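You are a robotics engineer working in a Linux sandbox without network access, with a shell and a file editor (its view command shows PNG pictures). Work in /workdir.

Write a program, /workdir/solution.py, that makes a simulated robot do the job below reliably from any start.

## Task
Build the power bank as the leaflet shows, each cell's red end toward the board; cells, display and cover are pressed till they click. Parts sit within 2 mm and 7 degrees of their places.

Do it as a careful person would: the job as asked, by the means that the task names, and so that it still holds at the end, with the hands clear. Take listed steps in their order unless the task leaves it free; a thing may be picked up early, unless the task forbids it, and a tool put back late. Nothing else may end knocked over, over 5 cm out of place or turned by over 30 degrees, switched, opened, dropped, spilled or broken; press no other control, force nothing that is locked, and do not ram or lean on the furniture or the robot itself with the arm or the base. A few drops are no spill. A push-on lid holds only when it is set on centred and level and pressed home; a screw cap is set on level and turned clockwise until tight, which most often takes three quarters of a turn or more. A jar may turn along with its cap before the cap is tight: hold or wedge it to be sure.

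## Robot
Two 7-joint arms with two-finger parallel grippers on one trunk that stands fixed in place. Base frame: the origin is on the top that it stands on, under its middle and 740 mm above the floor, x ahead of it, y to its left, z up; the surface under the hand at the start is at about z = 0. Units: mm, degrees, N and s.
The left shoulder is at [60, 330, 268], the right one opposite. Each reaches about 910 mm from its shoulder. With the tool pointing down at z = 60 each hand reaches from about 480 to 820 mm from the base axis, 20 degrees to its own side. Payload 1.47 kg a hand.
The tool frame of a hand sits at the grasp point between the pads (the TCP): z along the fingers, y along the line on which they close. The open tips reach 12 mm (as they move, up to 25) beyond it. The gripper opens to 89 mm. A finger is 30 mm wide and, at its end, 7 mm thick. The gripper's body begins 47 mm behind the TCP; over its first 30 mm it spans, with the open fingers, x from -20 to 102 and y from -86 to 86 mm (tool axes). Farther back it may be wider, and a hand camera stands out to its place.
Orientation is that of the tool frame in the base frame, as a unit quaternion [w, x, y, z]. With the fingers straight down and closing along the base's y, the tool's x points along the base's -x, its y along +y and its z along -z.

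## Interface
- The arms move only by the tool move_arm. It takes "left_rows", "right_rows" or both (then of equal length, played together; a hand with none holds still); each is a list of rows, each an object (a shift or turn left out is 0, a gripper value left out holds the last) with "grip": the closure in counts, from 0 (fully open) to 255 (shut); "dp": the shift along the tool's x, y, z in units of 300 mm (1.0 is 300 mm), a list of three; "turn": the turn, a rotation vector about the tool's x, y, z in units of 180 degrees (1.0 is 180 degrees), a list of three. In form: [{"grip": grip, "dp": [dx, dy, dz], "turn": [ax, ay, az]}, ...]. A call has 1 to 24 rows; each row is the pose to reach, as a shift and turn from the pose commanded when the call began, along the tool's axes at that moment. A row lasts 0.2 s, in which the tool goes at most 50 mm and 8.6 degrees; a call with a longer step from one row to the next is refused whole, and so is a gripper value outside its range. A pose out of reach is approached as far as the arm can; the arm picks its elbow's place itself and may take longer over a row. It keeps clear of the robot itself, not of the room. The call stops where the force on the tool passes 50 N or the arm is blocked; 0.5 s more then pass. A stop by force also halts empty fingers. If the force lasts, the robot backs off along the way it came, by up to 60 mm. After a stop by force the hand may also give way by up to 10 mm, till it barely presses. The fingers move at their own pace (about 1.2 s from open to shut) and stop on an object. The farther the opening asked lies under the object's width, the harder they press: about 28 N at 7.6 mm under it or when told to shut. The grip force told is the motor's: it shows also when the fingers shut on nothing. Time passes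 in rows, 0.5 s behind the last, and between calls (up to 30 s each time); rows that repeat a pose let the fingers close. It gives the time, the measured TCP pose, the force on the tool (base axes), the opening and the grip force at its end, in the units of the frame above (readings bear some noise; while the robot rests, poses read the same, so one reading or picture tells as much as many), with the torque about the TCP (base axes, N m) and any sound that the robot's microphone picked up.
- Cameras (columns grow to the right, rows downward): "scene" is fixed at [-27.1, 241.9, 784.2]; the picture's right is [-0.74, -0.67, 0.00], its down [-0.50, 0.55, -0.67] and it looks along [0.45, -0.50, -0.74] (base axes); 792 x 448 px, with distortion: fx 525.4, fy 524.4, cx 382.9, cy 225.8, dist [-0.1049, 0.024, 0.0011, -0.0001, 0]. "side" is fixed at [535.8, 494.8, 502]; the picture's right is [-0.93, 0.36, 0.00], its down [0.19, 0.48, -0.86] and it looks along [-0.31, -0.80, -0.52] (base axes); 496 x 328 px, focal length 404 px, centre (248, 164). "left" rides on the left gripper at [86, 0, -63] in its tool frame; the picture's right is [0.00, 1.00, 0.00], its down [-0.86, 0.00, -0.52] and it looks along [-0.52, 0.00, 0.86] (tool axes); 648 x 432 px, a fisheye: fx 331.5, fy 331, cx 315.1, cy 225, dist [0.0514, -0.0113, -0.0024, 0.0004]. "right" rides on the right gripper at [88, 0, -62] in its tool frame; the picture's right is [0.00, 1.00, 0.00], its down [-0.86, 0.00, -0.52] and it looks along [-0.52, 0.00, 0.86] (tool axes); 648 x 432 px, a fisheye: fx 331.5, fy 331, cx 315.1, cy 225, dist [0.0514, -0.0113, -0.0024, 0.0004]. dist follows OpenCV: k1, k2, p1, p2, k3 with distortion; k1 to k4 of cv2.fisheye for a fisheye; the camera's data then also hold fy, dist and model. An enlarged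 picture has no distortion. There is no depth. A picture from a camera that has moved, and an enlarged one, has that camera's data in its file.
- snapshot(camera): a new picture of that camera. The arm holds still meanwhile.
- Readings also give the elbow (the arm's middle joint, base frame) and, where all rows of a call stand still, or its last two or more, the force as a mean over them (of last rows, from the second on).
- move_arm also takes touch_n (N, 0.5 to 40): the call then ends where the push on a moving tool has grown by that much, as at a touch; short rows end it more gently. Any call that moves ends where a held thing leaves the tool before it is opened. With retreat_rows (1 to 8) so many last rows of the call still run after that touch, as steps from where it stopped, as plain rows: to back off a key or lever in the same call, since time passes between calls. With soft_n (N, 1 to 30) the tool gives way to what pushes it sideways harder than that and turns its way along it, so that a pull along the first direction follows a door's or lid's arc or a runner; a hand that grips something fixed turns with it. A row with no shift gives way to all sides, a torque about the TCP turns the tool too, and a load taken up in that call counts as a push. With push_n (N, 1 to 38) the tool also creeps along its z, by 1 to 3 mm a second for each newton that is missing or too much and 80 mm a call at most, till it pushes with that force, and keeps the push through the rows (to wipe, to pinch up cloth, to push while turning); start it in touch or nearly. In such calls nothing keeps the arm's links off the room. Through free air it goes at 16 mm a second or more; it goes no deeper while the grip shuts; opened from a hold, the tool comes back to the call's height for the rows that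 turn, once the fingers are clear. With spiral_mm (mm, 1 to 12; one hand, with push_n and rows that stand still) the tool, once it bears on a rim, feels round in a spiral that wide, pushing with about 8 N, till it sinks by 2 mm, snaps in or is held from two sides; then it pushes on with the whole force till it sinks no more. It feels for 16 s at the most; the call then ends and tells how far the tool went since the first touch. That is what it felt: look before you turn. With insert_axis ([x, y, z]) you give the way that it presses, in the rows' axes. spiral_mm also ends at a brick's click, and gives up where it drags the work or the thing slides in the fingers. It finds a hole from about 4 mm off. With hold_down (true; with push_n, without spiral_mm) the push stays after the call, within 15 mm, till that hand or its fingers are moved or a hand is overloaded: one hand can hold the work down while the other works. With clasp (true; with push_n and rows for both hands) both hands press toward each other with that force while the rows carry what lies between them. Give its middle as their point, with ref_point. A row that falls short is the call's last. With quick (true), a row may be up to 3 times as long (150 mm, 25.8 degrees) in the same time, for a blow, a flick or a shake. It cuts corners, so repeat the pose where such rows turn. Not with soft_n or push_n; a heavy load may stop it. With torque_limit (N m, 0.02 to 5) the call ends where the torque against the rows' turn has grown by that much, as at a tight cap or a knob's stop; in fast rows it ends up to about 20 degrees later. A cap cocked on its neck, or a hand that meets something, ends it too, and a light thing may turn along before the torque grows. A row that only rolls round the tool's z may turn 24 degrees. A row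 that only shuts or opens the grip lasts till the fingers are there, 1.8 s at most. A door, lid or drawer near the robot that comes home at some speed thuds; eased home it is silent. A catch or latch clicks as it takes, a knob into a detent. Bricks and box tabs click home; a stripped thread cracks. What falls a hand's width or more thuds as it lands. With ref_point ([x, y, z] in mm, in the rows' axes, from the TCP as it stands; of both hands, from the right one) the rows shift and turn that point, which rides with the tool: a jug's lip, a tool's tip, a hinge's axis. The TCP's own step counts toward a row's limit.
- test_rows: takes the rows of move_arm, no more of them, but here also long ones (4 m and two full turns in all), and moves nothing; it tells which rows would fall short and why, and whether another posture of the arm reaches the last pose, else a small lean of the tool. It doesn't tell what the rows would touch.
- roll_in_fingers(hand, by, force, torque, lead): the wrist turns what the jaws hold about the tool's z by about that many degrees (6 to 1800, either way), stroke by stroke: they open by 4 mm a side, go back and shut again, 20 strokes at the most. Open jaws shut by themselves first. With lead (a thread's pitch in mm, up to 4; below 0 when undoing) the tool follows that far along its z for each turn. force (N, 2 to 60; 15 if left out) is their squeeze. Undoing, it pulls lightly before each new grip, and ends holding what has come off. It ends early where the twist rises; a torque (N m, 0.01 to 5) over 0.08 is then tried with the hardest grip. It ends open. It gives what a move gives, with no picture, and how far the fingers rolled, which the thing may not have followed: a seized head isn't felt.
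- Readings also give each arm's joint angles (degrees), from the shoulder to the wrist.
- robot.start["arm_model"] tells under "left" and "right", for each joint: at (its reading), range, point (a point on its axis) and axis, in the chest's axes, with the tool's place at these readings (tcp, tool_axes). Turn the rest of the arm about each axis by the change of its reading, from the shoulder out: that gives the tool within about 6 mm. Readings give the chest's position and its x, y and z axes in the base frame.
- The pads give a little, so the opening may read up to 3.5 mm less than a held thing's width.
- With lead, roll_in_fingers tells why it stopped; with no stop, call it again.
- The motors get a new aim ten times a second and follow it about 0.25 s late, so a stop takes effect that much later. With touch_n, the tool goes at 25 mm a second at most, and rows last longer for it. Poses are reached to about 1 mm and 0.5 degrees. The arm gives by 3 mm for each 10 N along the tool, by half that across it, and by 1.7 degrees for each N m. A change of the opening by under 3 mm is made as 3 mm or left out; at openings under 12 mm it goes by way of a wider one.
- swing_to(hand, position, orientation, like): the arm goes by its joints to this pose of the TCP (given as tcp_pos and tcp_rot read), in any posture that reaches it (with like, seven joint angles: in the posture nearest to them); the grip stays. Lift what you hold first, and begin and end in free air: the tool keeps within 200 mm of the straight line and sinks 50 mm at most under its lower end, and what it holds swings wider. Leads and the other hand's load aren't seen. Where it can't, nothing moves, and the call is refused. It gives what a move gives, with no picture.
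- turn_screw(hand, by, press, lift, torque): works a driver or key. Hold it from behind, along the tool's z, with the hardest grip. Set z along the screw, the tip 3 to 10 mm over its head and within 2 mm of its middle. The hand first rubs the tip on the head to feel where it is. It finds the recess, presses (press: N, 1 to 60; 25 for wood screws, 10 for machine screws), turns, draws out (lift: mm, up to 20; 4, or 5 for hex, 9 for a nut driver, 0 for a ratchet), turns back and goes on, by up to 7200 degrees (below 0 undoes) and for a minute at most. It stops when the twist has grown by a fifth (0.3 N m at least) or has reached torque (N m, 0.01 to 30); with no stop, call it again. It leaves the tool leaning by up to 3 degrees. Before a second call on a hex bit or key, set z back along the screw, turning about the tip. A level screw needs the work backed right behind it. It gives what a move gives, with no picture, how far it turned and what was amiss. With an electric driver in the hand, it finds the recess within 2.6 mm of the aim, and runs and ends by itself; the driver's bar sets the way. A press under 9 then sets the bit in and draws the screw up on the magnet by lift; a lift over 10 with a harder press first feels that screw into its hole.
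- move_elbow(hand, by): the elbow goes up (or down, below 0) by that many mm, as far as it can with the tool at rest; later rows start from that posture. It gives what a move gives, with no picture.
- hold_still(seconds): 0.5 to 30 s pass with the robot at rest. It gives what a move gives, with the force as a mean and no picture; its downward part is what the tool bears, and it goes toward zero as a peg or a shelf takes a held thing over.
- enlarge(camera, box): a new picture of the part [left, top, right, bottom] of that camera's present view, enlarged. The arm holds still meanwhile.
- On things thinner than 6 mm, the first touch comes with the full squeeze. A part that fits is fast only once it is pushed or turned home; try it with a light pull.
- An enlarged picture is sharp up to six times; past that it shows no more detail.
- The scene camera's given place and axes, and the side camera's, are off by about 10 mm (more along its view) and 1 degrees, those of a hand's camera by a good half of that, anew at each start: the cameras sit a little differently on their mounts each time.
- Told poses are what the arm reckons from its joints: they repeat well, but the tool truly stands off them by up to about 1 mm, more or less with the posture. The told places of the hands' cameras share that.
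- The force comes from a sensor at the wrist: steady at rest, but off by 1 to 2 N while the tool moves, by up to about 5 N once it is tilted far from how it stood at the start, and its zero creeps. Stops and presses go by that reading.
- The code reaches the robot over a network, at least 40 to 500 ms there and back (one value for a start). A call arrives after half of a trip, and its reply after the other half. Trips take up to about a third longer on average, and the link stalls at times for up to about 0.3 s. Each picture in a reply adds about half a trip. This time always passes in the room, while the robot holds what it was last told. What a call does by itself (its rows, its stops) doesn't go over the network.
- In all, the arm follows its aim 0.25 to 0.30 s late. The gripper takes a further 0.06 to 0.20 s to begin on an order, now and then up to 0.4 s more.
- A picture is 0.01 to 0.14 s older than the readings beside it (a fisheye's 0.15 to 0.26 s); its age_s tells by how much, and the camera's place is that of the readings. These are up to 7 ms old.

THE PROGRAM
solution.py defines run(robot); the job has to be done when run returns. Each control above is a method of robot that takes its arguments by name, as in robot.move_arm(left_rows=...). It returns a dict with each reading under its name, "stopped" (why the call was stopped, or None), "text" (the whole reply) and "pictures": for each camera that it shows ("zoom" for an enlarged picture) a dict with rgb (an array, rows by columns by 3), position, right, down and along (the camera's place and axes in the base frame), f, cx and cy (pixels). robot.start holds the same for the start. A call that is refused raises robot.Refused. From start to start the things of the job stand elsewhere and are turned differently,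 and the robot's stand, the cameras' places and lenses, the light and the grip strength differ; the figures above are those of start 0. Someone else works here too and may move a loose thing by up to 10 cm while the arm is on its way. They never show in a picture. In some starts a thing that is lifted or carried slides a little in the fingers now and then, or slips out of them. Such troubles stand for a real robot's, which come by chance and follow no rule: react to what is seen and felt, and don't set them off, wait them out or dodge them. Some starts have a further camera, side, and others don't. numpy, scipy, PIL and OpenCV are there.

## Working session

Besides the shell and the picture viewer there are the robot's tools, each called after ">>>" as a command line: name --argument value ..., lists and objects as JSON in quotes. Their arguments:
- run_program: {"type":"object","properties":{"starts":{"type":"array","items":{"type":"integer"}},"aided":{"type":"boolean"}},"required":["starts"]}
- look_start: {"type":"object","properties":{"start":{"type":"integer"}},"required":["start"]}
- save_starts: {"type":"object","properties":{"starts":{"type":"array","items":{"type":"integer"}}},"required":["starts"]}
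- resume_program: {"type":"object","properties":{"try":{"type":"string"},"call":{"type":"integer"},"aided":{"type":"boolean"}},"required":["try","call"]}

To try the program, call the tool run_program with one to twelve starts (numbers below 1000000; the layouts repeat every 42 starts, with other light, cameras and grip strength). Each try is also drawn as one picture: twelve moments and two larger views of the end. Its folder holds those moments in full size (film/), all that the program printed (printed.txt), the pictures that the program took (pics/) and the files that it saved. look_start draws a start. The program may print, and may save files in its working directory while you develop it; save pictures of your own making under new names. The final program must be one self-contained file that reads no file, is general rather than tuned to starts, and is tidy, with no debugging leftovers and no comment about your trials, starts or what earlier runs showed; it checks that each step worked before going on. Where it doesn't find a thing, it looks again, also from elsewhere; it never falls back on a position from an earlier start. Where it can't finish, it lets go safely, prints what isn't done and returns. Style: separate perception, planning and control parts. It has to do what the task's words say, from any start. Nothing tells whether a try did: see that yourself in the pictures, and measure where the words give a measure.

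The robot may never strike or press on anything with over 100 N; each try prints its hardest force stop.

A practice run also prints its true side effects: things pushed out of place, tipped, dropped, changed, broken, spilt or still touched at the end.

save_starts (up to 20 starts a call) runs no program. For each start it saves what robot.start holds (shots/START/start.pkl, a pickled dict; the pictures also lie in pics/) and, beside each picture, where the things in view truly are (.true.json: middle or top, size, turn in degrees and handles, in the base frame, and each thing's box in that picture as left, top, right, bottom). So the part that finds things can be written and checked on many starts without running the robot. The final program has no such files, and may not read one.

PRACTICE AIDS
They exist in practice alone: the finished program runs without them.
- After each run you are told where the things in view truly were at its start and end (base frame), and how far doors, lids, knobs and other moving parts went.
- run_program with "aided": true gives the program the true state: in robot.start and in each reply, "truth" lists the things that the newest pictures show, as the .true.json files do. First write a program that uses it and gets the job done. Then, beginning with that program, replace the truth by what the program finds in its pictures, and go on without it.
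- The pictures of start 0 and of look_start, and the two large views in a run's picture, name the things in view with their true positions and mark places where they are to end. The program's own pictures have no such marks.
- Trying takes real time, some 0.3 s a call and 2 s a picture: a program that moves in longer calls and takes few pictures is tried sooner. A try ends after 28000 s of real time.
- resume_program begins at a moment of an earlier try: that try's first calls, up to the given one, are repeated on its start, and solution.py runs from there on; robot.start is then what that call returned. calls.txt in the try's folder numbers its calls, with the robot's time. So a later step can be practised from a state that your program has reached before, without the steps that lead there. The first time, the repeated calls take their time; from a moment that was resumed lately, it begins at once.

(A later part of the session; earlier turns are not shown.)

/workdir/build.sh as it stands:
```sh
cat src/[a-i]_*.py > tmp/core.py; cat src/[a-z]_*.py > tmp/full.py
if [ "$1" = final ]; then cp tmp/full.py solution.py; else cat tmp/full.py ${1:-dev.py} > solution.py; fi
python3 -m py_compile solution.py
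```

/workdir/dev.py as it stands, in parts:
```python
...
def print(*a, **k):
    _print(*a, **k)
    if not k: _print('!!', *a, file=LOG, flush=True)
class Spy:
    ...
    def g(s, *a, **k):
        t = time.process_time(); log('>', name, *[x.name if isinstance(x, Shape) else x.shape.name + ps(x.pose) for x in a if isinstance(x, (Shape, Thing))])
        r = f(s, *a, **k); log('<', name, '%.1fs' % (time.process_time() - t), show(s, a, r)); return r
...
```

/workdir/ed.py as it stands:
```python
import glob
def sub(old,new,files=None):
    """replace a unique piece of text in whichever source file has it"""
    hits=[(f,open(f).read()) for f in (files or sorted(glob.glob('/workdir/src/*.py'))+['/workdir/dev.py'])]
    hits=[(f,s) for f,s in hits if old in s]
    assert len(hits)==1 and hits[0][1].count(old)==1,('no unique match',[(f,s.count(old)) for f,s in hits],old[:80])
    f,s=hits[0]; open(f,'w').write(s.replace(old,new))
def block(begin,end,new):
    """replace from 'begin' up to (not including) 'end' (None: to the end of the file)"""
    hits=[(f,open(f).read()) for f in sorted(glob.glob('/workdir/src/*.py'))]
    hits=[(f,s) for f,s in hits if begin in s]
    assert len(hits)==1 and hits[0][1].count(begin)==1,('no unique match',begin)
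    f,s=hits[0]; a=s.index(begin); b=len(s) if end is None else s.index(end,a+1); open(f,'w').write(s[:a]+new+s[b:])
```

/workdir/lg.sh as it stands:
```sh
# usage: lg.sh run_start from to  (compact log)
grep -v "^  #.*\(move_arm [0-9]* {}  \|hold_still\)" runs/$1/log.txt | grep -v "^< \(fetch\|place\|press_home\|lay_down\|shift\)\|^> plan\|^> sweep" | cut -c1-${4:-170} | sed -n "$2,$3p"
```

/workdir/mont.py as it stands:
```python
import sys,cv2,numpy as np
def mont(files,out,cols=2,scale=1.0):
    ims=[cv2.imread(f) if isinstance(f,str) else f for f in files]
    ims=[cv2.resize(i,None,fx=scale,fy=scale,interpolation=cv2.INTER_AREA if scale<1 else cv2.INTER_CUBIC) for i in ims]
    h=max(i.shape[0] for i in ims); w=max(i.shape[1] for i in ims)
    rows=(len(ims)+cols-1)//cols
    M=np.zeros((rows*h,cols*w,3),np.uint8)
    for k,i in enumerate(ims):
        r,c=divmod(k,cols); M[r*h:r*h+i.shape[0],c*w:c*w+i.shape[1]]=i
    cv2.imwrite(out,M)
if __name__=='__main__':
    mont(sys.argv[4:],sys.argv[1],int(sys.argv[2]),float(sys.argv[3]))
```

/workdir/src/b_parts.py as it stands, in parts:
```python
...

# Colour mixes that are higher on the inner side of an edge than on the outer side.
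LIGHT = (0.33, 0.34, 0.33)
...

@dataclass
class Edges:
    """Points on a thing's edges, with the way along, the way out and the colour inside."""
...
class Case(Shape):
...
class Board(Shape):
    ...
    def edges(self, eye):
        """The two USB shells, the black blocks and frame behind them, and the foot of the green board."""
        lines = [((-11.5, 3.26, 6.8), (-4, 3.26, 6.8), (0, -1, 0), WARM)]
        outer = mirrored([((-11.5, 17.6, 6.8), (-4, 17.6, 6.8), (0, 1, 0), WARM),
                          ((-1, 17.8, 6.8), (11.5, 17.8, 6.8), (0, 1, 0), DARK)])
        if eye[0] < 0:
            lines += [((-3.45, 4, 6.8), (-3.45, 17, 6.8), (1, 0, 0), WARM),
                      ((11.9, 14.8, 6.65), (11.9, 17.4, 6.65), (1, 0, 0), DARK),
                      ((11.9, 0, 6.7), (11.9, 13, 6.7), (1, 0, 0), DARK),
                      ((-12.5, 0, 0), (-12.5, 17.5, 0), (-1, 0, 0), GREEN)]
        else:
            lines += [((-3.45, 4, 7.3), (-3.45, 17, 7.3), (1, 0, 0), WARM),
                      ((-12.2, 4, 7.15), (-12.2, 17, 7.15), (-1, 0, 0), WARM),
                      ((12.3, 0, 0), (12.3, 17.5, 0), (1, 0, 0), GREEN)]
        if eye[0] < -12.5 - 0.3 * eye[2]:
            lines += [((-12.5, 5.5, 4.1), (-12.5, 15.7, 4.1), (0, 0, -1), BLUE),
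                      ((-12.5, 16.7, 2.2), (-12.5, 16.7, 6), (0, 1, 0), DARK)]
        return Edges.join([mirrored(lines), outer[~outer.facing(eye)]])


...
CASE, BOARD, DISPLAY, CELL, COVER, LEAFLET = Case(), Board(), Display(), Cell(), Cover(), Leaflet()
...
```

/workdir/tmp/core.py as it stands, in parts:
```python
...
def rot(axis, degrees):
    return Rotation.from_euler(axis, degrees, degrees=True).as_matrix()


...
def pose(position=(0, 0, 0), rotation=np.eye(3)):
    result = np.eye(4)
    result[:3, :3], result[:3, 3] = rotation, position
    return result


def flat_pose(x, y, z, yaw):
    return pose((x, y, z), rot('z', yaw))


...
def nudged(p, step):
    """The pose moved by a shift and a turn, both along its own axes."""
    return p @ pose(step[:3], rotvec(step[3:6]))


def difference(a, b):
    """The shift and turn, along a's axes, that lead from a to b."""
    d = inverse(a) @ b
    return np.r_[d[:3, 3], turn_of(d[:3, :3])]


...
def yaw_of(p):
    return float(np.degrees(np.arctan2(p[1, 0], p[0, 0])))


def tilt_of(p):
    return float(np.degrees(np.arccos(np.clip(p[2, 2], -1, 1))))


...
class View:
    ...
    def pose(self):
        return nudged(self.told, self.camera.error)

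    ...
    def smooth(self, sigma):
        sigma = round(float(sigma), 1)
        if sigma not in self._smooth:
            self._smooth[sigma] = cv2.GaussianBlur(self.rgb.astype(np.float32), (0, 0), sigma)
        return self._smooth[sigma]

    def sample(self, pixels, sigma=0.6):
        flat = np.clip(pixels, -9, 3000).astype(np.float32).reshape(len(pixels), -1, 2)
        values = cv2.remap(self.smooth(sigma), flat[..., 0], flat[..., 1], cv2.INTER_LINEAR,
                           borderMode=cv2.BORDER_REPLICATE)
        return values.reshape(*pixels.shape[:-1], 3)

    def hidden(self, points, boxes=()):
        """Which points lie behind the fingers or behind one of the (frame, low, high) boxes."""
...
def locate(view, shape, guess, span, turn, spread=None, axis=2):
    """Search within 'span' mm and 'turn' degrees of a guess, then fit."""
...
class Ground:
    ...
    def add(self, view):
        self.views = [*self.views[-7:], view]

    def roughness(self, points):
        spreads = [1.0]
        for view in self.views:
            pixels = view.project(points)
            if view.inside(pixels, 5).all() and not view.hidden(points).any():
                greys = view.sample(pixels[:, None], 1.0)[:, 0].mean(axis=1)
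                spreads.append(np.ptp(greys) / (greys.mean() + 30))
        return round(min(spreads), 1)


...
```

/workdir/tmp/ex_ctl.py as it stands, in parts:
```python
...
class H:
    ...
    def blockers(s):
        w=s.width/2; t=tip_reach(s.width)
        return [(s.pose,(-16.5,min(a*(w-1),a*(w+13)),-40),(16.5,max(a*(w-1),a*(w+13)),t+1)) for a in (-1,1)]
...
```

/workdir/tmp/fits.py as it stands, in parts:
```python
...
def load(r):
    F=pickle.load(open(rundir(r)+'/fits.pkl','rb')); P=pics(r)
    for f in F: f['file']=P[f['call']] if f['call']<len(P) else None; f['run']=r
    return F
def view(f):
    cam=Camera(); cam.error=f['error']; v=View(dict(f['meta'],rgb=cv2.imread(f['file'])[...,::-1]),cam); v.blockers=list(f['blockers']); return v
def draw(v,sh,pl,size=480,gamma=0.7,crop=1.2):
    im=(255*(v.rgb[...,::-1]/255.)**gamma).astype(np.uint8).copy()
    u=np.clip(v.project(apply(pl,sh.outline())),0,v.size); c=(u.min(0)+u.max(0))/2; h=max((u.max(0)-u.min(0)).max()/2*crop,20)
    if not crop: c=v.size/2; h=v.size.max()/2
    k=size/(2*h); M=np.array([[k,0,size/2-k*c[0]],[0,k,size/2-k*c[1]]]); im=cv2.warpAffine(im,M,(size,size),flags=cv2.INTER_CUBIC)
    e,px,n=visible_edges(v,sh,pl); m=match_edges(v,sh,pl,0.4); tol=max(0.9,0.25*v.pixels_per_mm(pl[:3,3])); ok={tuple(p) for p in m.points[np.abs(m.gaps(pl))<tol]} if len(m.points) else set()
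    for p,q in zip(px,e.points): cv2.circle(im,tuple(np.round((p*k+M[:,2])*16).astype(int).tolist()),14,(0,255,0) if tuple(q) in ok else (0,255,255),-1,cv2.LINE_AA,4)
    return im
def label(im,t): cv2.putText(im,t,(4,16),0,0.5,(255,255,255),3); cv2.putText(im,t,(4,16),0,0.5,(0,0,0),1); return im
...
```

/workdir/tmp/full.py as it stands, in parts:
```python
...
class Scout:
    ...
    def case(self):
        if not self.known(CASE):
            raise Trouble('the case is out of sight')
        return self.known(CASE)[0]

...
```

```bash
cd /workdir && python3 tmp/fits.py full 022_start3 38 40 43 44 46 47 48 49 50 && sed -n 195,204p runs/022_start3/log.txt | cut -c1-200
```

```text
  #139 move_arm 1 {} grip 178 [365.8 -77.1  38.6] w 36.3 F [-0.2  0.1  0.4]    
  #140 move_arm 3 {}  [365.9 -77.2  73.6] w 36.3 F [-0.3  0.3 -0.7]    
< fetch 0.6s 
> place board
  #141 move_arm 3 {}  [366.5 -59.9  76.6] w 36.3 F [-1.5  0.3 -0.1]    
  #142 hold_still 0 {}  [366.4 -60.2  76.4] w 36.3 F [-1.2  0.3 -0.4]    
  fit p46 refit_held board span 2 q 0.93 n 130 (365.7 -67.5 46.2 | -1.4 -2.5 -91.1) d [ 1.8 -0.5  0.5 -1.2 -2.7 -0.2]
  fit p47 refit case span 3 q 0.07 n 287 (363.6 -135.9 4.3 | -0.9 0.3 -91.0) d [-1.7 -1.   1.  -0.7  0.4  0.1]
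  fit p47 refit case span 12 q 0.13 n 298 (367.2 -126.5 4.6 | 0.4 -0.7 -85.7) d [-11.1   2.4   1.3   0.6  -0.6   5.4]
!! board: the case is not where it was
```

View /workdir/tmp/a.png

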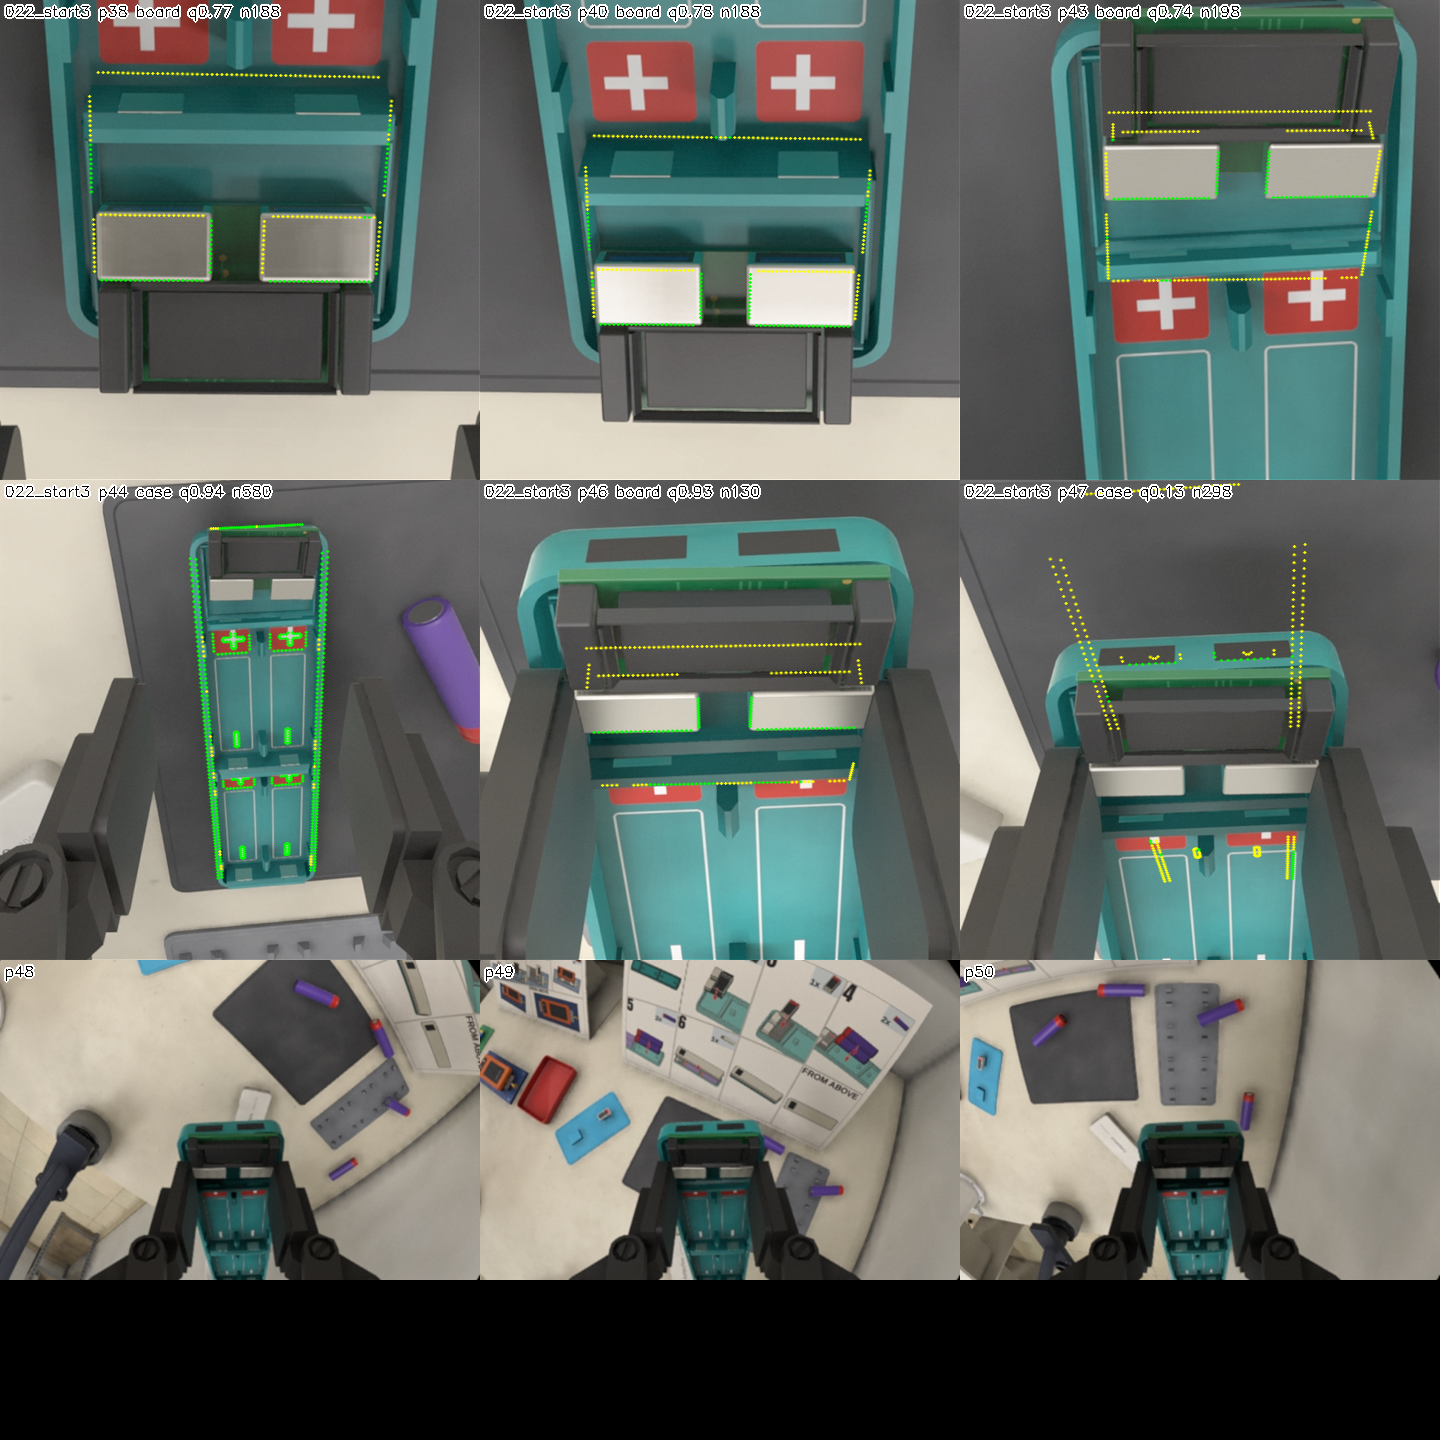

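```bash
cd /workdir && cat > tmp/twin.py <<'E'
import sys; sys.path.insert(0,'tmp')
from fits import *
tw=pose((-15.7,0,0),rot('z',180))
for r in ('022_start3','022_start0','022_start1','022_start2','021_start23'):
    F=load(r); seen=set()
    for f in F:
        if f['shape']=='board' and f['q']>0.6 and f['call'] not in seen and f['who']!='refit_held':
            seen.add(f['call']); v=view(f); g=flat_pose(*f['pose'][:3,3],yaw_of(f['pose']))
            a=locate(v,BOARD,g,8,12); b=locate(v,BOARD,g@tw,8,12)
            print(r,f['call'],f['who'],'old %.2f new %.2f n%d z%.1f tilt%.0f | twin %.2f n%d z%.1f tilt%.0f'%(f['q'],a.quality,a.count,a.pose[2,3],tilt_of(a.pose),b.quality,b.count,b.pose[2,3],tilt_of(b.pose)))
E
OMP_NUM_THREADS=1 timeout 500 python3 tmp/twin.py
```

```text
022_start3 21 scan old 1.00 new 0.99 n203 z7.0 tilt1 | twin 0.64 n257 z3.6 tilt6
022_start3 23 refit old 0.99 new 0.97 n290 z10.0 tilt0 | twin 0.57 n236 z11.5 tilt0
022_start3 26 refit old 0.90 new 0.94 n290 z-0.0 tilt0 | twin 0.53 n236 z1.3 tilt7
022_start3 27 refit old 0.86 new 0.93 n290 z-0.2 tilt0 | twin 0.56 n236 z1.0 tilt7
022_start3 29 scan old 0.76 new 0.61 n203 z13.3 tilt2 | twin 0.68 n244 z11.6 tilt1
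022_start3 30 refit old 0.70 new 0.56 n236 z14.7 tilt8 | twin 0.80 n290 z14.5 tilt6
022_start3 32 refit old 0.77 new 0.54 n236 z14.8 tilt4 | twin 0.75 n290 z13.7 tilt9
022_start3 38 refit old 0.77 new 0.68 n236 z20.7 tilt6 | twin 0.50 n290 z13.8 tilt4
022_start3 40 refit old 0.78 new 0.58 n236 z15.8 tilt9 | twin 0.58 n290 z14.0 tilt3
022_start3 43 refit old 0.74 new 0.35 n257 z12.1 tilt6 | twin 0.81 n236 z9.6 tilt13
022_start3 67 refit old 0.88 new 0.52 n290 z16.9 tilt8 | twin 0.85 n236 z18.8 tilt15
022_start3 69 refit old 0.93 new 0.43 n257 z4.0 tilt3 | twin 0.78 n236 z17.9 tilt11
022_start3 182 scan old 0.78 new 0.00 n10 z7.2 tilt0 | twin 0.18 n104 z7.2 tilt0
022_start0 22 scan old 1.00 new 1.00 n203 z9.8 tilt2 | twin 0.52 n257 z8.8 tilt3
022_start0 26 refit old 1.00 new 0.98 n290 z10.7 tilt0 | twin 0.58 n236 z12.3 tilt2
022_start0 29 refit old 0.85 new 0.84 n244 z3.2 tilt1 | twin 0.60 n236 z5.4 tilt1
022_start0 32 refit old 0.87 new 0.78 n244 z2.5 tilt2 | twin 0.59 n236 z5.7 tilt2
022_start0 52 scan old 0.86 new 0.65 n203 z-5.2 tilt6 | twin 0.46 n184 z-3.8 tilt2
022_start0 70 scan old 0.86 new 0.65 n203 z-4.8 tilt6 | twin 0.40 n184 z-1.9 tilt2
022_start0 88 scan old 0.86 new 0.65 n203 z-4.8 tilt6 | twin 0.40 n187 z-2.5 tilt2
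022_start0 106 scan old 0.86 new 0.66 n203 z-4.9 tilt6 | twin 0.41 n184 z-2.9 tilt2
022_start0 124 scan old 0.86 new 0.66 n203 z-4.3 tilt6 | twin 0.45 n184 z-2.4 tilt2
022_start0 143 scan old 0.86 new 0.66 n203 z-4.5 tilt6 | twin 0.41 n184 z0.7 tilt0
022_start0 162 scan old 0.86 new 0.66 n203 z-4.6 tilt6 | twin 0.49 n186 z-3.4 tilt2
022_start0 180 scan old 0.86 new 0.67 n203 z-4.5 tilt6 | twin 0.46 n184 z-2.9 tilt2
022_start1 20 scan old 1.00 new 1.00 n203 z8.4 tilt2 | twin 0.50 n248 z16.6 tilt6
022_start1 26 refit old 1.00 new 0.97 n290 z9.4 tilt0 | twin 0.58 n236 z11.1 tilt1
022_start1 29 refit old 1.00 new 1.00 n290 z-0.3 tilt0 | twin 0.58 n236 z0.7 tilt0
022_start1 30 refit old 0.96 new 1.00 n236 z-0.2 tilt1 | twin 0.34 n290 z-0.2 tilt2
022_start1 36 refit old 0.97 new 0.99 n236 z-0.1 tilt1 | twin 0.37 n290 z7.2 tilt9
022_start1 37 refit old 0.95 new 0.98 n236 z-0.6 tilt1 | twin 0.34 n290 z-0.5 tilt4
022_start1 43 refit old 0.99 new 1.00 n236 z-0.1 tilt1 | twin 0.32 n290 z7.6 tilt9
022_start1 44 refit old 0.94 new 0.98 n236 z-0.7 tilt1 | twin 0.33 n290 z-0.9 tilt1
022_start1 50 refit old 1.00 new 0.99 n236 z-0.1 tilt1 | twin 0.37 n290 z6.9 tilt8
022_start1 51 refit old 0.95 new 0.98 n236 z-0.3 tilt0 | twin 0.33 n290 z-0.2 tilt4
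022_start1 55 refit old 0.99 new 0.99 n236 z0.0 tilt1 | twin 0.37 n290 z8.1 tilt8
022_start1 56 refit old 0.95 new 0.94 n236 z-0.1 tilt0 | twin 0.33 n290 z0.1 tilt6
022_start1 60 refit old 0.97 new 1.00 n236 z-0.3 tilt1 | twin 0.35 n290 z-0.4 tilt1
022_start1 61 refit old 0.97 new 1.00 n236 z-0.1 tilt1 | twin 0.34 n290 z-0.4 tilt1
022_start1 67 refit old 0.97 new 0.99 n236 z-0.3 tilt1 | twin 0.36 n290 z7.8 tilt10
022_start1 68 refit old 0.97 new 1.00 n236 z-0.1 tilt1 | twin 0.34 n290 z-0.4 tilt1
022_start1 74 refit old 0.99 new 0.98 n236 z-0.0 tilt1 | twin 0.32 n290 z4.2 tilt5
022_start1 75 refit old 0.94 new 0.98 n236 z-0.4 tilt0 | twin 0.34 n290 z-0.3 tilt6
022_start1 79 refit old 0.96 new 0.99 n236 z-0.2 tilt1 | twin 0.20 n290 z18.2 tilt6
022_start1 80 refit old 0.97 new 1.00 n236 z-0.1 tilt1 | twin 0.35 n290 z-0.0 tilt3
022_start1 86 refit old 0.94 new 0.93 n236 z-0.6 tilt1 | twin 0.25 n290 z0.1 tilt0
022_start2 20 scan old 1.00 new 0.98 n203 z9.5 tilt1 | twin 0.46 n257 z19.0 tilt7
022_start2 28 refit old 0.64 new 0.94 n290 z10.0 tilt0 | twin 0.58 n236 z11.3 tilt1
022_start2 31 refit old 0.93 new 1.00 n290 z-0.4 tilt0 | twin 0.58 n236 z-1.4 tilt8
022_start2 32 refit old 0.94 new 1.00 n290 z0.2 tilt0 | twin 0.49 n236 z-0.2 tilt2
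022_start2 36 refit old 0.93 new 1.00 n290 z0.1 tilt0 | twin 0.58 n236 z-0.9 tilt8
022_start2 37 refit old 0.94 new 1.00 n290 z0.0 tilt0 | twin 0.58 n236 z-1.1 tilt9
022_start2 41 refit old 0.93 new 1.00 n290 z0.4 tilt0 | twin 0.58 n236 z-0.7 tilt8
022_start2 42 refit old 0.93 new 1.00 n290 z0.3 tilt0 | twin 0.58 n236 z-0.1 tilt1
022_start2 46 refit old 0.94 new 1.00 n290 z0.2 tilt0 | twin 0.58 n236 z-0.9 tilt8
022_start2 47 refit old 0.94 new 1.00 n290 z0.2 tilt0 | twin 0.58 n236 z-0.9 tilt8
022_start2 51 refit old 0.93 new 1.00 n290 z-0.0 tilt0 | twin 0.58 n236 z-1.0 tilt8
022_start2 52 refit old 0.93 new 1.00 n290 z0.1 tilt0 | twin 0.58 n236 z-1.1 tilt8
022_start2 56 refit old 0.92 new 1.00 n290 z0.2 tilt0 | twin 0.58 n236 z-0.8 tilt8
022_start2 57 refit old 0.94 new 1.00 n290 z0.1 tilt0 | twin 0.58 n236 z-0.1 tilt1
022_start2 61 refit old 0.92 new 1.00 n290 z0.2 tilt0 | twin 0.58 n236 z-0.8 tilt8
022_start2 62 refit old 0.93 new 1.00 n290 z0.0 tilt0 | twin 0.49 n236 z-0.4 tilt2
022_start2 66 refit old 0.93 new 1.00 n290 z-0.1 tilt0 | twin 0.58 n236 z-1.1 tilt8
022_start2 67 refit old 0.93 new 1.00 n290 z0.2 tilt0 | twin 0.55 n236 z-0.2 tilt1
022_start2 71 refit old 0.93 new 1.00 n290 z0.2 tilt0 | twin 0.58 n236 z-0.8 tilt8
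022_start2 72 refit old 0.94 new 1.00 n290 z0.0 tilt0 | twin 0.57 n236 z-0.5 tilt4
022_start2 76 refit old 0.86 new 0.94 n290 z-0.0 tilt0 | twin 0.53 n236 z0.7 tilt7
021_start23 18 scan old 1.00 new 0.97 n203 z9.2 tilt1 | twin 0.52 n229 z14.5 tilt4
021_start23 26 refit old 1.00 new 0.97 n290 z9.5 tilt0 | twin 0.58 n236 z10.8 tilt2
021_start23 31 refit old 0.88 new 0.64 n290 z13.6 tilt6 | twin 0.58 n236 z10.8 tilt2
```

```bash
cd /workdir && cat > tmp/twin2.py <<'E'
import sys; sys.path.insert(0,'tmp')
from fits import *
tw=pose((-15.7,0,0),rot('z',180)); ims=[]
for r,c,t in (('022_start3',29,1),('022_start3',30,1),('022_start0',29,0),('022_start0',32,0),('022_start0',52,0),('021_start23',31,0)):
    f=max([f for f in load(r) if f['call']==c and f['shape']=='board'],key=lambda f:f['q']); v=view(f); g=flat_pose(*f['pose'][:3,3],yaw_of(f['pose']))
    a=locate(v,BOARD,g@tw if t else g,8,12); print(r,c,a.pose[:3,3],Rotation.from_matrix(a.pose[:3,:3]).as_euler('xyz',degrees=True))
    ims.append(label(draw(v,BOARD,a.pose,crop=1.5),'%s p%d q%.2f'%(r,c,a.quality)))
mont(ims,'tmp/a.png',3,1)
E
OMP_NUM_THREADS=1 timeout 500 python3 tmp/twin2.py; sh lg.sh 022_start0 28 62 180
```

```text
022_start3 29 [345.34 -63.61  11.62] [  0.46  -0.33 -89.88]
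022_start3 30 [346.62 -62.75  14.45] [  5.56   0.23 -89.56]
022_start0 29 [300.83 -69.09   3.2 ] [0.47 0.84 7.81]
022_start0 32 [300.94 -69.25   2.52] [0.36 1.47 7.79]
022_start0 52 [ 156.82 -157.61   -5.21] [ 0.21  5.89 55.13]
021_start23 31 [361.38 -64.09  13.62] [ -1.19  -5.4  -90.6 ]
< sweep 1.6s leaflet 0.69 (630.0 -165.4 0.0 | 0.0 0.0 -89.4)
> shift case(273.9 -188.4 3.4 | -0.0 -0.1 33.2)
< plan 0.3s cost 0 open 58.0 swing False (273.8 -188.4 28.9 | 180.0 -0.1 33.2)
  #53 move_arm 1 {} grip 89 [ 368.  -186.6  321.2] w 58.1 F [-0.5  0.3  0.6]    
  fit p24 refit case span 3 q 0.97 n 731 (274.1 -188.4 3.3 | -0.0 -0.0 33.2) d [ 0.2 -0.1 -0.1  0.   0.1  0. ]
< plan 0.3s cost 0 open 58.0 swing False (274.1 -188.4 28.8 | 180.0 -0.0 33.2)
  #58 move_arm 9 {'touch_n': 4.0}  [ 274.3 -188.7   29. ] w 58.1 F [ 0.1 -0.3  0.1]   [-12 -20  56 170  38  27 -26] 
  #59 move_arm 1 {} grip 146 [ 274.4 -188.7   29.2] w 46.7 F [0.2 0.  0.6]    
> lay_down
  #62 move_arm 20 {'touch_n': 4.0}  [199.7 -89.7  27.4] w 46.7 F [ 0.  -0.2  0.2]  stopped in row 20 (right hand): the force on the tool change [  2 -18  68 166  40  27 -26] 
  #63 move_arm 1 {} grip 107 [199.7 -89.7  27.4] w 52.1 F [0.  0.  0.2]    
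  fit p25 refit case span 3 q 0.97 n 731 (200.3 -90.5 0.4 | -0.0 0.0 57.8) d [-0.3 -0.9 -1.3  0.1 -0.  -0.3]
> fetch board
< plan 0.3s cost 6 open 47.0 swing False (331.6 74.4 33.8 | -178.6 -8.8 106.0)
  #67 move_arm 1 {} grip 120 [200.4 -90.   72.7] w 47.2 F [ 0.3 -0.4  0. ]    
  fit p26 refit board span 3 q 0.57 n 176 (332.6 68.6 9.3 | -5.9 3.1 -73.2) d [ 2.  -0.1  4.4 -4.5  4.3  0.8]
  fit p26 refit board span 12 q 1.00 n 198 (333.4 67.4 9.1 | -0.0 1.3 -74.6) d [ 3.4  0.3  4.2  1.3  2.5 -0.8]
< plan 0.3s cost 6 open 47.0 swing False (332.7 70.0 38.2 | -180.0 -11.3 105.4)
  #72 move_arm 9 {'touch_n': 4.0}  [332.4  70.2  38.5] w 47.2 F [ 0.2 -0.3  0.1]   [ 10  24  42 132 -16  24 -43] 
  #73 move_arm 1 {} grip 178 [332.7  69.8  38.5] w 35.6 F [ 0.2 -0.3  0.2]    
> place board
  fit p27 refit_held board span 2 q 0.93 n 121 (161.5 -153.9 45.0 | -2.2 -2.1 56.7) d [-2.9 -0.9  1.7 -2.1 -2.1 -0.9]
  fit p28 refit case span 3 q 0.94 n 363 (200.0 -90.6 0.2 | -0.1 -0.1 57.8) d [-0.2  0.2 -0.2 -0.  -0.1 -0. ]
> lay_down
  #82 move_arm 20 {'touch_n': 4.0}  [299.8 -69.7  32.6] w 35.6 F [ 0.7 -0.8  0.8]  stopped in row 19 (right hand): the force on the tool change [  27    7   16  145   12   37 -154]
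  #83 move_arm 1 {} grip 139 [299.7 -69.8  32.4] w 40.0 F [ 0.5 -0.6 -0.4]    
  fit p29 refit board span 3 q 0.85 n 198 (300.9 -69.0 1.9 | 0.2 2.2 7.5) d [ 1.6  0.3 -3.  -0.1  2.1  1. ]
!! board: the fingers have no room at the seat
> shift case(200.0 -90.6 0.2 | -0.1 -0.1 57.8)
< plan 0.3s cost 0 open 58.0 swing False (200.0 -90.6 25.7 | -179.9 0.1 -122.2)
  #87 move_arm 1 {} grip 89 [309.2 -70.7  76.3] w 58.1 F [ 0.2 -0.5 -0.2]    
  fit p30 refit case span 3 q 0.96 n 662 (200.3 -90.3 0.2 | -0.2 -0.0 57.8) d [ 0.3 -0.1  0.  -0.1  0.1 -0. ]
< plan 0.3s cost 0 open 58.0 swing False (200.2 -90.3 25.7 | -179.8 0.0 -122.2)
  #93 move_arm 9 {'touch_n': 4.0}  [201.1 -90.2  26.1] w 58.1 F [ 0.2 -0.2 -0.1]   [ -1 -19  71 166  42  27 153] 
  #94 move_arm 1 {} grip 146 [201.1 -90.3  26.1] w 47.2 F [ 0.3 -0.1 -0.2]    
```

View /workdir/tmp/a.png

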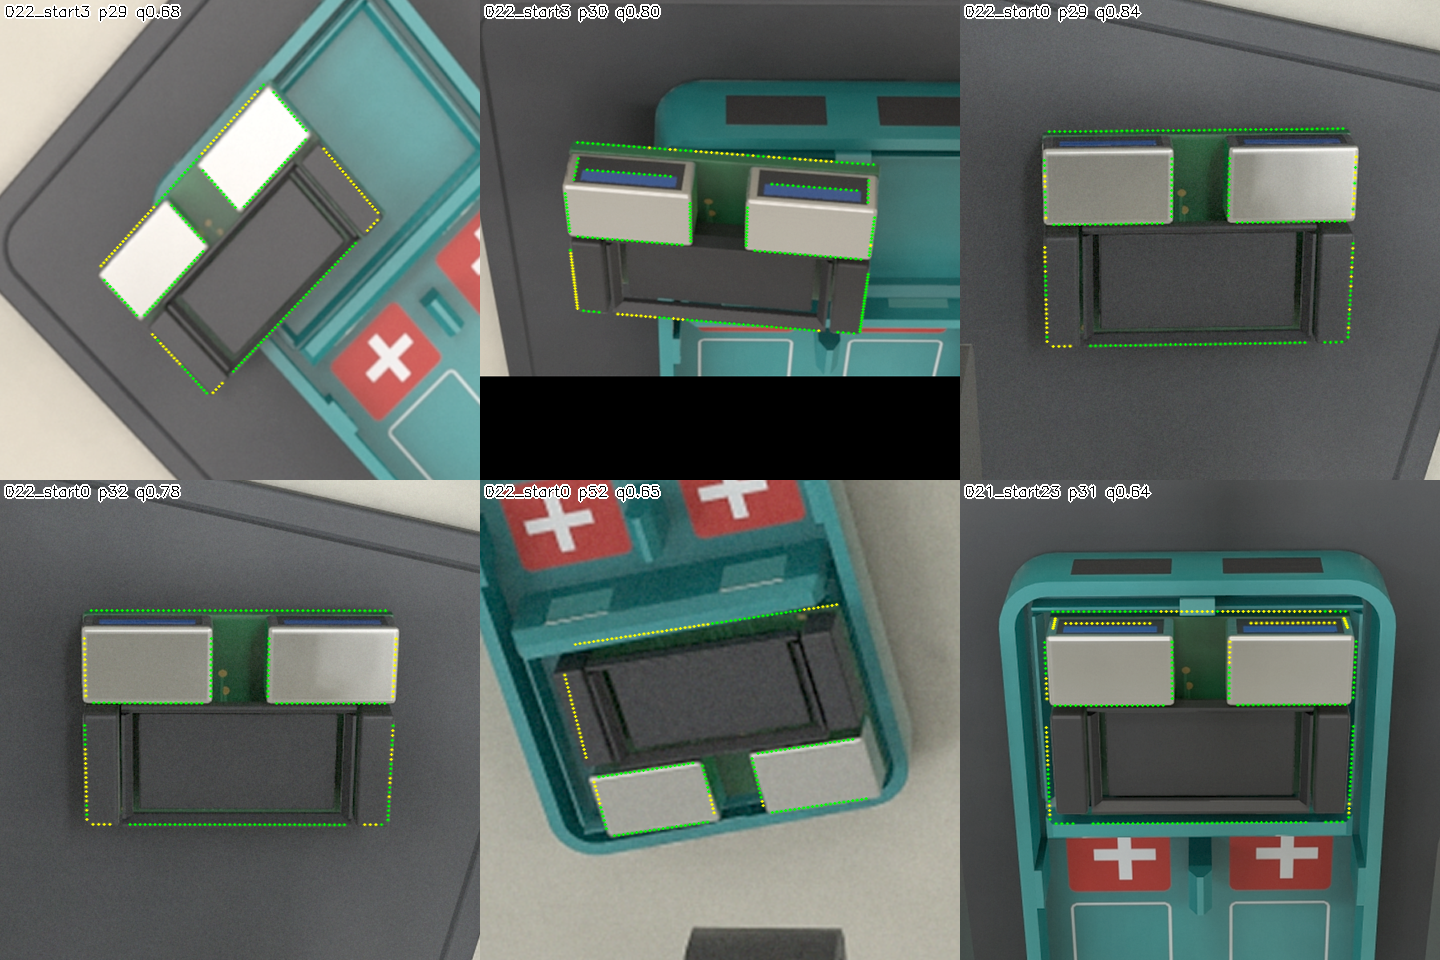

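```bash
cd /workdir && cat > tmp/twin3.py <<'E'
import sys; sys.path.insert(0,'tmp')
from fits import *
ims=[]; rng=np.random.default_rng(0)
F=load('021_start23'); case=[f for f in F if f['call']==32][0]['pose']; seat=case@Case.BOARD_SEAT
for c in sorted({f['call'] for f in F if 31<=f['call']<=42 and f['shape'] in('case','board')}):
    f=[f for f in F if f['call']==c][0]; v=view(f)
    if f['shape']=='case': v.blockers=v.blockers[:5]+[(case,*b) for b in CASE.walls]
    for k in range(4 if c==31 else 1):
        g=nudged(seat,rng.normal(0,1,6)*(1,1,1,2,2,2)*(k>0)); a=locate(v,BOARD,g,3,3); print(c,f['shape'],'q%.2f n%d'%(a.quality,a.count),difference(seat,a.pose))
        if c==31 and k<2: ims.append(label(draw(v,BOARD,a.pose,720,crop=1.2),'q%.2f'%a.quality))
mont(ims,'tmp/a.png',2,1)
E
OMP_NUM_THREADS=1 timeout 500 python3 tmp/twin3.py
```

```text
31 board q0.76 n290 [ 0.33  0.35  2.58  0.25 -6.37 -0.06]
31 board q0.63 n290 [-0.12 -0.24  3.26 -3.18 -5.98 -1.94]
31 board q0.61 n290 [-0.87 -0.03  4.38 -2.04 -5.12 -1.32]
31 board q0.77 n290 [ 0.72  0.51  2.    1.53 -6.47  0.73]
32 case q0.71 n290 [-1.02  0.1   4.28 -0.69 -5.09 -0.51]
35 case q0.74 n272 [-0.4   0.11  2.91 -0.22 -4.87 -0.23]
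37 case q0.82 n199 [ 0.19  0.14  1.78 -1.17 -3.63 -0.86]
39 case q0.72 n290 [ 0.1   0.81  1.61  1.52 -1.6   0.58]
42 case q0.85 n186 [-0.76  1.18 -0.16 -0.43  3.13 -0.12]
```

View /workdir/tmp/a.png

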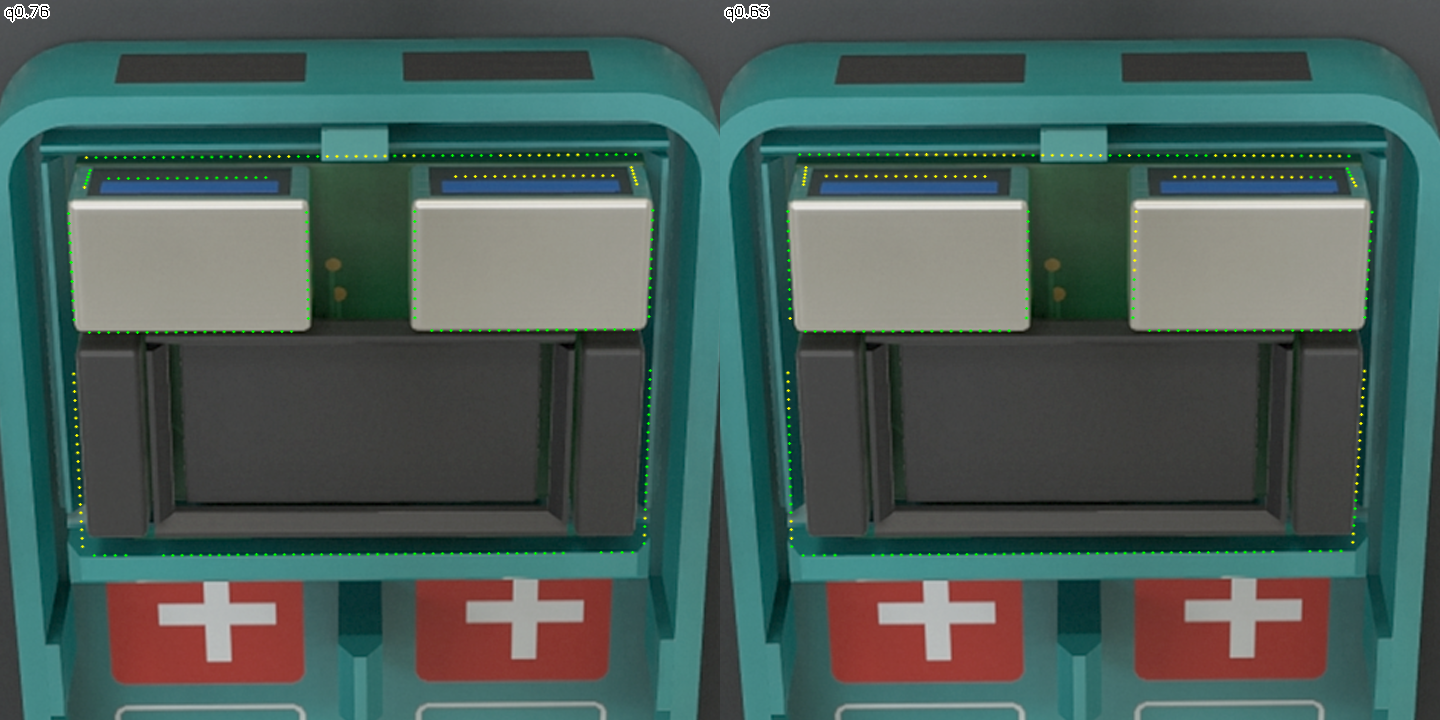

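```bash
cd /workdir && cat > tmp/e1.py <<'E'
from ed import *
block("# Colour mixes that are higher","@dataclass\nclass Edges",'''# Mixes of red, green, blue and tealness that are higher on the inner side of an edge than on the outer side.
DARK = (-0.33, -0.34, -0.33, 0.0)
BLACK = (-0.33, -0.34, -0.33, -2.0)
WHITE = (0.0, 0.5, 0.5, 0.0)
PALE = (0.0, 0.0, 1.0, 0.0)
RED = (1.0, -1.0, 0.0, 0.0)
WARM = (1.0, 0.0, 0.0, 0.0)
TEAL = (-1.0, 1.0, 0.0, 0.0)
MAGENTA = (0.5, -1.0, 0.5, 0.0)
RED_NOT_PURPLE = (0.7, 0.0, -0.7, 0.0)
GREEN = (-0.3, 0.7, -0.9, 0.0)
BLUE = (-1.0, 0.0, 1.0, 0.0)


''')
sub("((-1, 17.8, 6.8), (11.5, 17.8, 6.8), (0, 1, 0), DARK)","((-1, 17.8, 6.8), (11.5, 17.8, 6.8), (0, 1, 0), BLACK)")
sub("(11.9, 17.4, 6.65), (1, 0, 0), DARK)","(11.9, 17.4, 6.65), (1, 0, 0), BLACK)")
sub("(11.9, 13, 6.7), (1, 0, 0), DARK)","(11.9, 13, 6.7), (1, 0, 0), BLACK)")
sub('''    def sample(self, pixels, sigma=0.6):
        flat = np.clip(pixels, -9, 3000).astype(np.float32).reshape(len(pixels), -1, 2)
        values = cv2.remap(self.smooth(sigma), flat[..., 0], flat[..., 1], cv2.INTER_LINEAR,
                           borderMode=cv2.BORDER_REPLICATE)
        return values.reshape(*pixels.shape[:-1], 3)
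''','''    def sample(self, pixels, sigma=0.6):
        """Red, green, blue and tealness at pixels."""
        flat = np.clip(pixels, -9, 3000).astype(np.float32).reshape(len(pixels), -1, 2)
        r, g, b = cv2.split(cv2.remap(self.smooth(sigma), flat[..., 0], flat[..., 1], cv2.INTER_LINEAR,
                                      borderMode=cv2.BORDER_REPLICATE))
        return np.stack([r, g, b, 100 * (g - r) / (g + r + 20)], axis=-1).reshape(*pixels.shape[:-1], 4)
''')
sub("greys = view.sample(pixels[:, None], 1.0)[:, 0].mean(axis=1)","greys = view.sample(pixels[:, None], 1.0)[:, 0, :3].mean(axis=1)")
E
python3 tmp/e1.py 2>&1 || PYTHONPATH=. python3 tmp/e1.py; grep -n "LIGHT" src/*.py; sh build.sh && OMP_NUM_THREADS=1 timeout 500 python3 tmp/twin3.py && OMP_NUM_THREADS=1 timeout 500 python3 tmp/twin.py | awk 'NR<=17 || NR==25 || NR==27 || NR==28|| NR>=68'
```

```text
31 board q0.95 n290 [ 0.06  0.25  1.19  0.06  0.27 -0.35]
31 board q0.95 n290 [ 0.07  0.23  1.18 -0.14  0.23 -0.44]
31 board q0.95 n290 [ 0.07  0.24  1.18 -0.06  0.23 -0.4 ]
31 board q0.95 n290 [ 0.07  0.26  1.17  0.28  0.23 -0.25]
32 case q0.94 n254 [-0.26  0.22  1.67  0.03 -0.75 -0.36]
35 case q0.94 n233 [-0.32  0.18  1.61  0.49 -0.35 -0.09]
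37 case q0.82 n199 [ 0.19  0.13  1.78 -1.17 -3.63 -0.86]
39 case q0.80 n290 [ 0.07  0.54  1.52 -0.13 -1.1  -0.22]
42 case q0.84 n186 [-0.86  1.1   0.13 -0.73  3.31 -0.22]
022_start3 21 scan old 1.00 new 0.99 n203 z6.6 tilt2 | twin 0.65 n257 z3.5 tilt6
022_start3 23 refit old 0.99 new 0.97 n290 z10.0 tilt0 | twin 0.57 n236 z11.5 tilt0
022_start3 26 refit old 0.90 new 0.94 n290 z-0.0 tilt0 | twin 0.53 n236 z1.3 tilt7
022_start3 27 refit old 0.86 new 0.93 n290 z-0.2 tilt0 | twin 0.56 n236 z1.0 tilt7
022_start3 29 scan old 0.76 new 0.61 n203 z13.3 tilt2 | twin 0.73 n211 z11.9 tilt1
022_start3 30 refit old 0.70 new 0.57 n236 z14.7 tilt8 | twin 0.85 n290 z14.6 tilt6
022_start3 32 refit old 0.77 new 0.54 n236 z14.8 tilt5 | twin 0.83 n290 z14.5 tilt5
022_start3 38 refit old 0.77 new 0.81 n236 z20.9 tilt6 | twin 0.63 n290 z13.8 tilt0
022_start3 40 refit old 0.78 new 0.67 n203 z17.4 tilt9 | twin 0.62 n290 z14.3 tilt3
022_start3 43 refit old 0.74 new 0.35 n257 z11.9 tilt8 | twin 0.75 n236 z13.7 tilt15
022_start3 67 refit old 0.88 new 0.37 n290 z14.8 tilt6 | twin 0.96 n236 z18.8 tilt15
022_start3 69 refit old 0.93 new 0.47 n257 z8.4 tilt12 | twin 0.89 n236 z18.6 tilt13
022_start3 182 scan old 0.78 new 0.00 n10 z7.2 tilt0 | twin 0.18 n104 z7.2 tilt0
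022_start0 22 scan old 1.00 new 1.00 n203 z9.6 tilt2 | twin 0.52 n257 z8.9 tilt3
022_start0 26 refit old 1.00 new 0.97 n290 z10.6 tilt0 | twin 0.58 n236 z12.3 tilt2
022_start0 29 refit old 0.85 new 0.84 n244 z3.5 tilt1 | twin 0.60 n236 z5.4 tilt1
022_start0 32 refit old 0.87 new 0.66 n290 z3.4 tilt15 | twin 0.59 n236 z5.7 tilt2
022_start0 180 scan old 0.86 new 0.77 n203 z-1.1 tilt3 | twin 0.45 n184 z-2.8 tilt2
022_start1 26 refit old 1.00 new 0.98 n290 z9.4 tilt0 | twin 0.58 n236 z11.1 tilt1
022_start1 29 refit old 1.00 new 1.00 n290 z-0.3 tilt0 | twin 0.58 n236 z0.7 tilt0
021_start23 18 scan old 1.00 new 0.97 n203 z9.0 tilt1 | twin 0.52 n229 z14.5 tilt4
021_start23 26 refit old 1.00 new 0.97 n290 z9.5 tilt0 | twin 0.58 n236 z10.8 tilt2
021_start23 31 refit old 0.88 new 0.95 n290 z10.9 tilt0 | twin 0.59 n236 z10.8 tilt2
```

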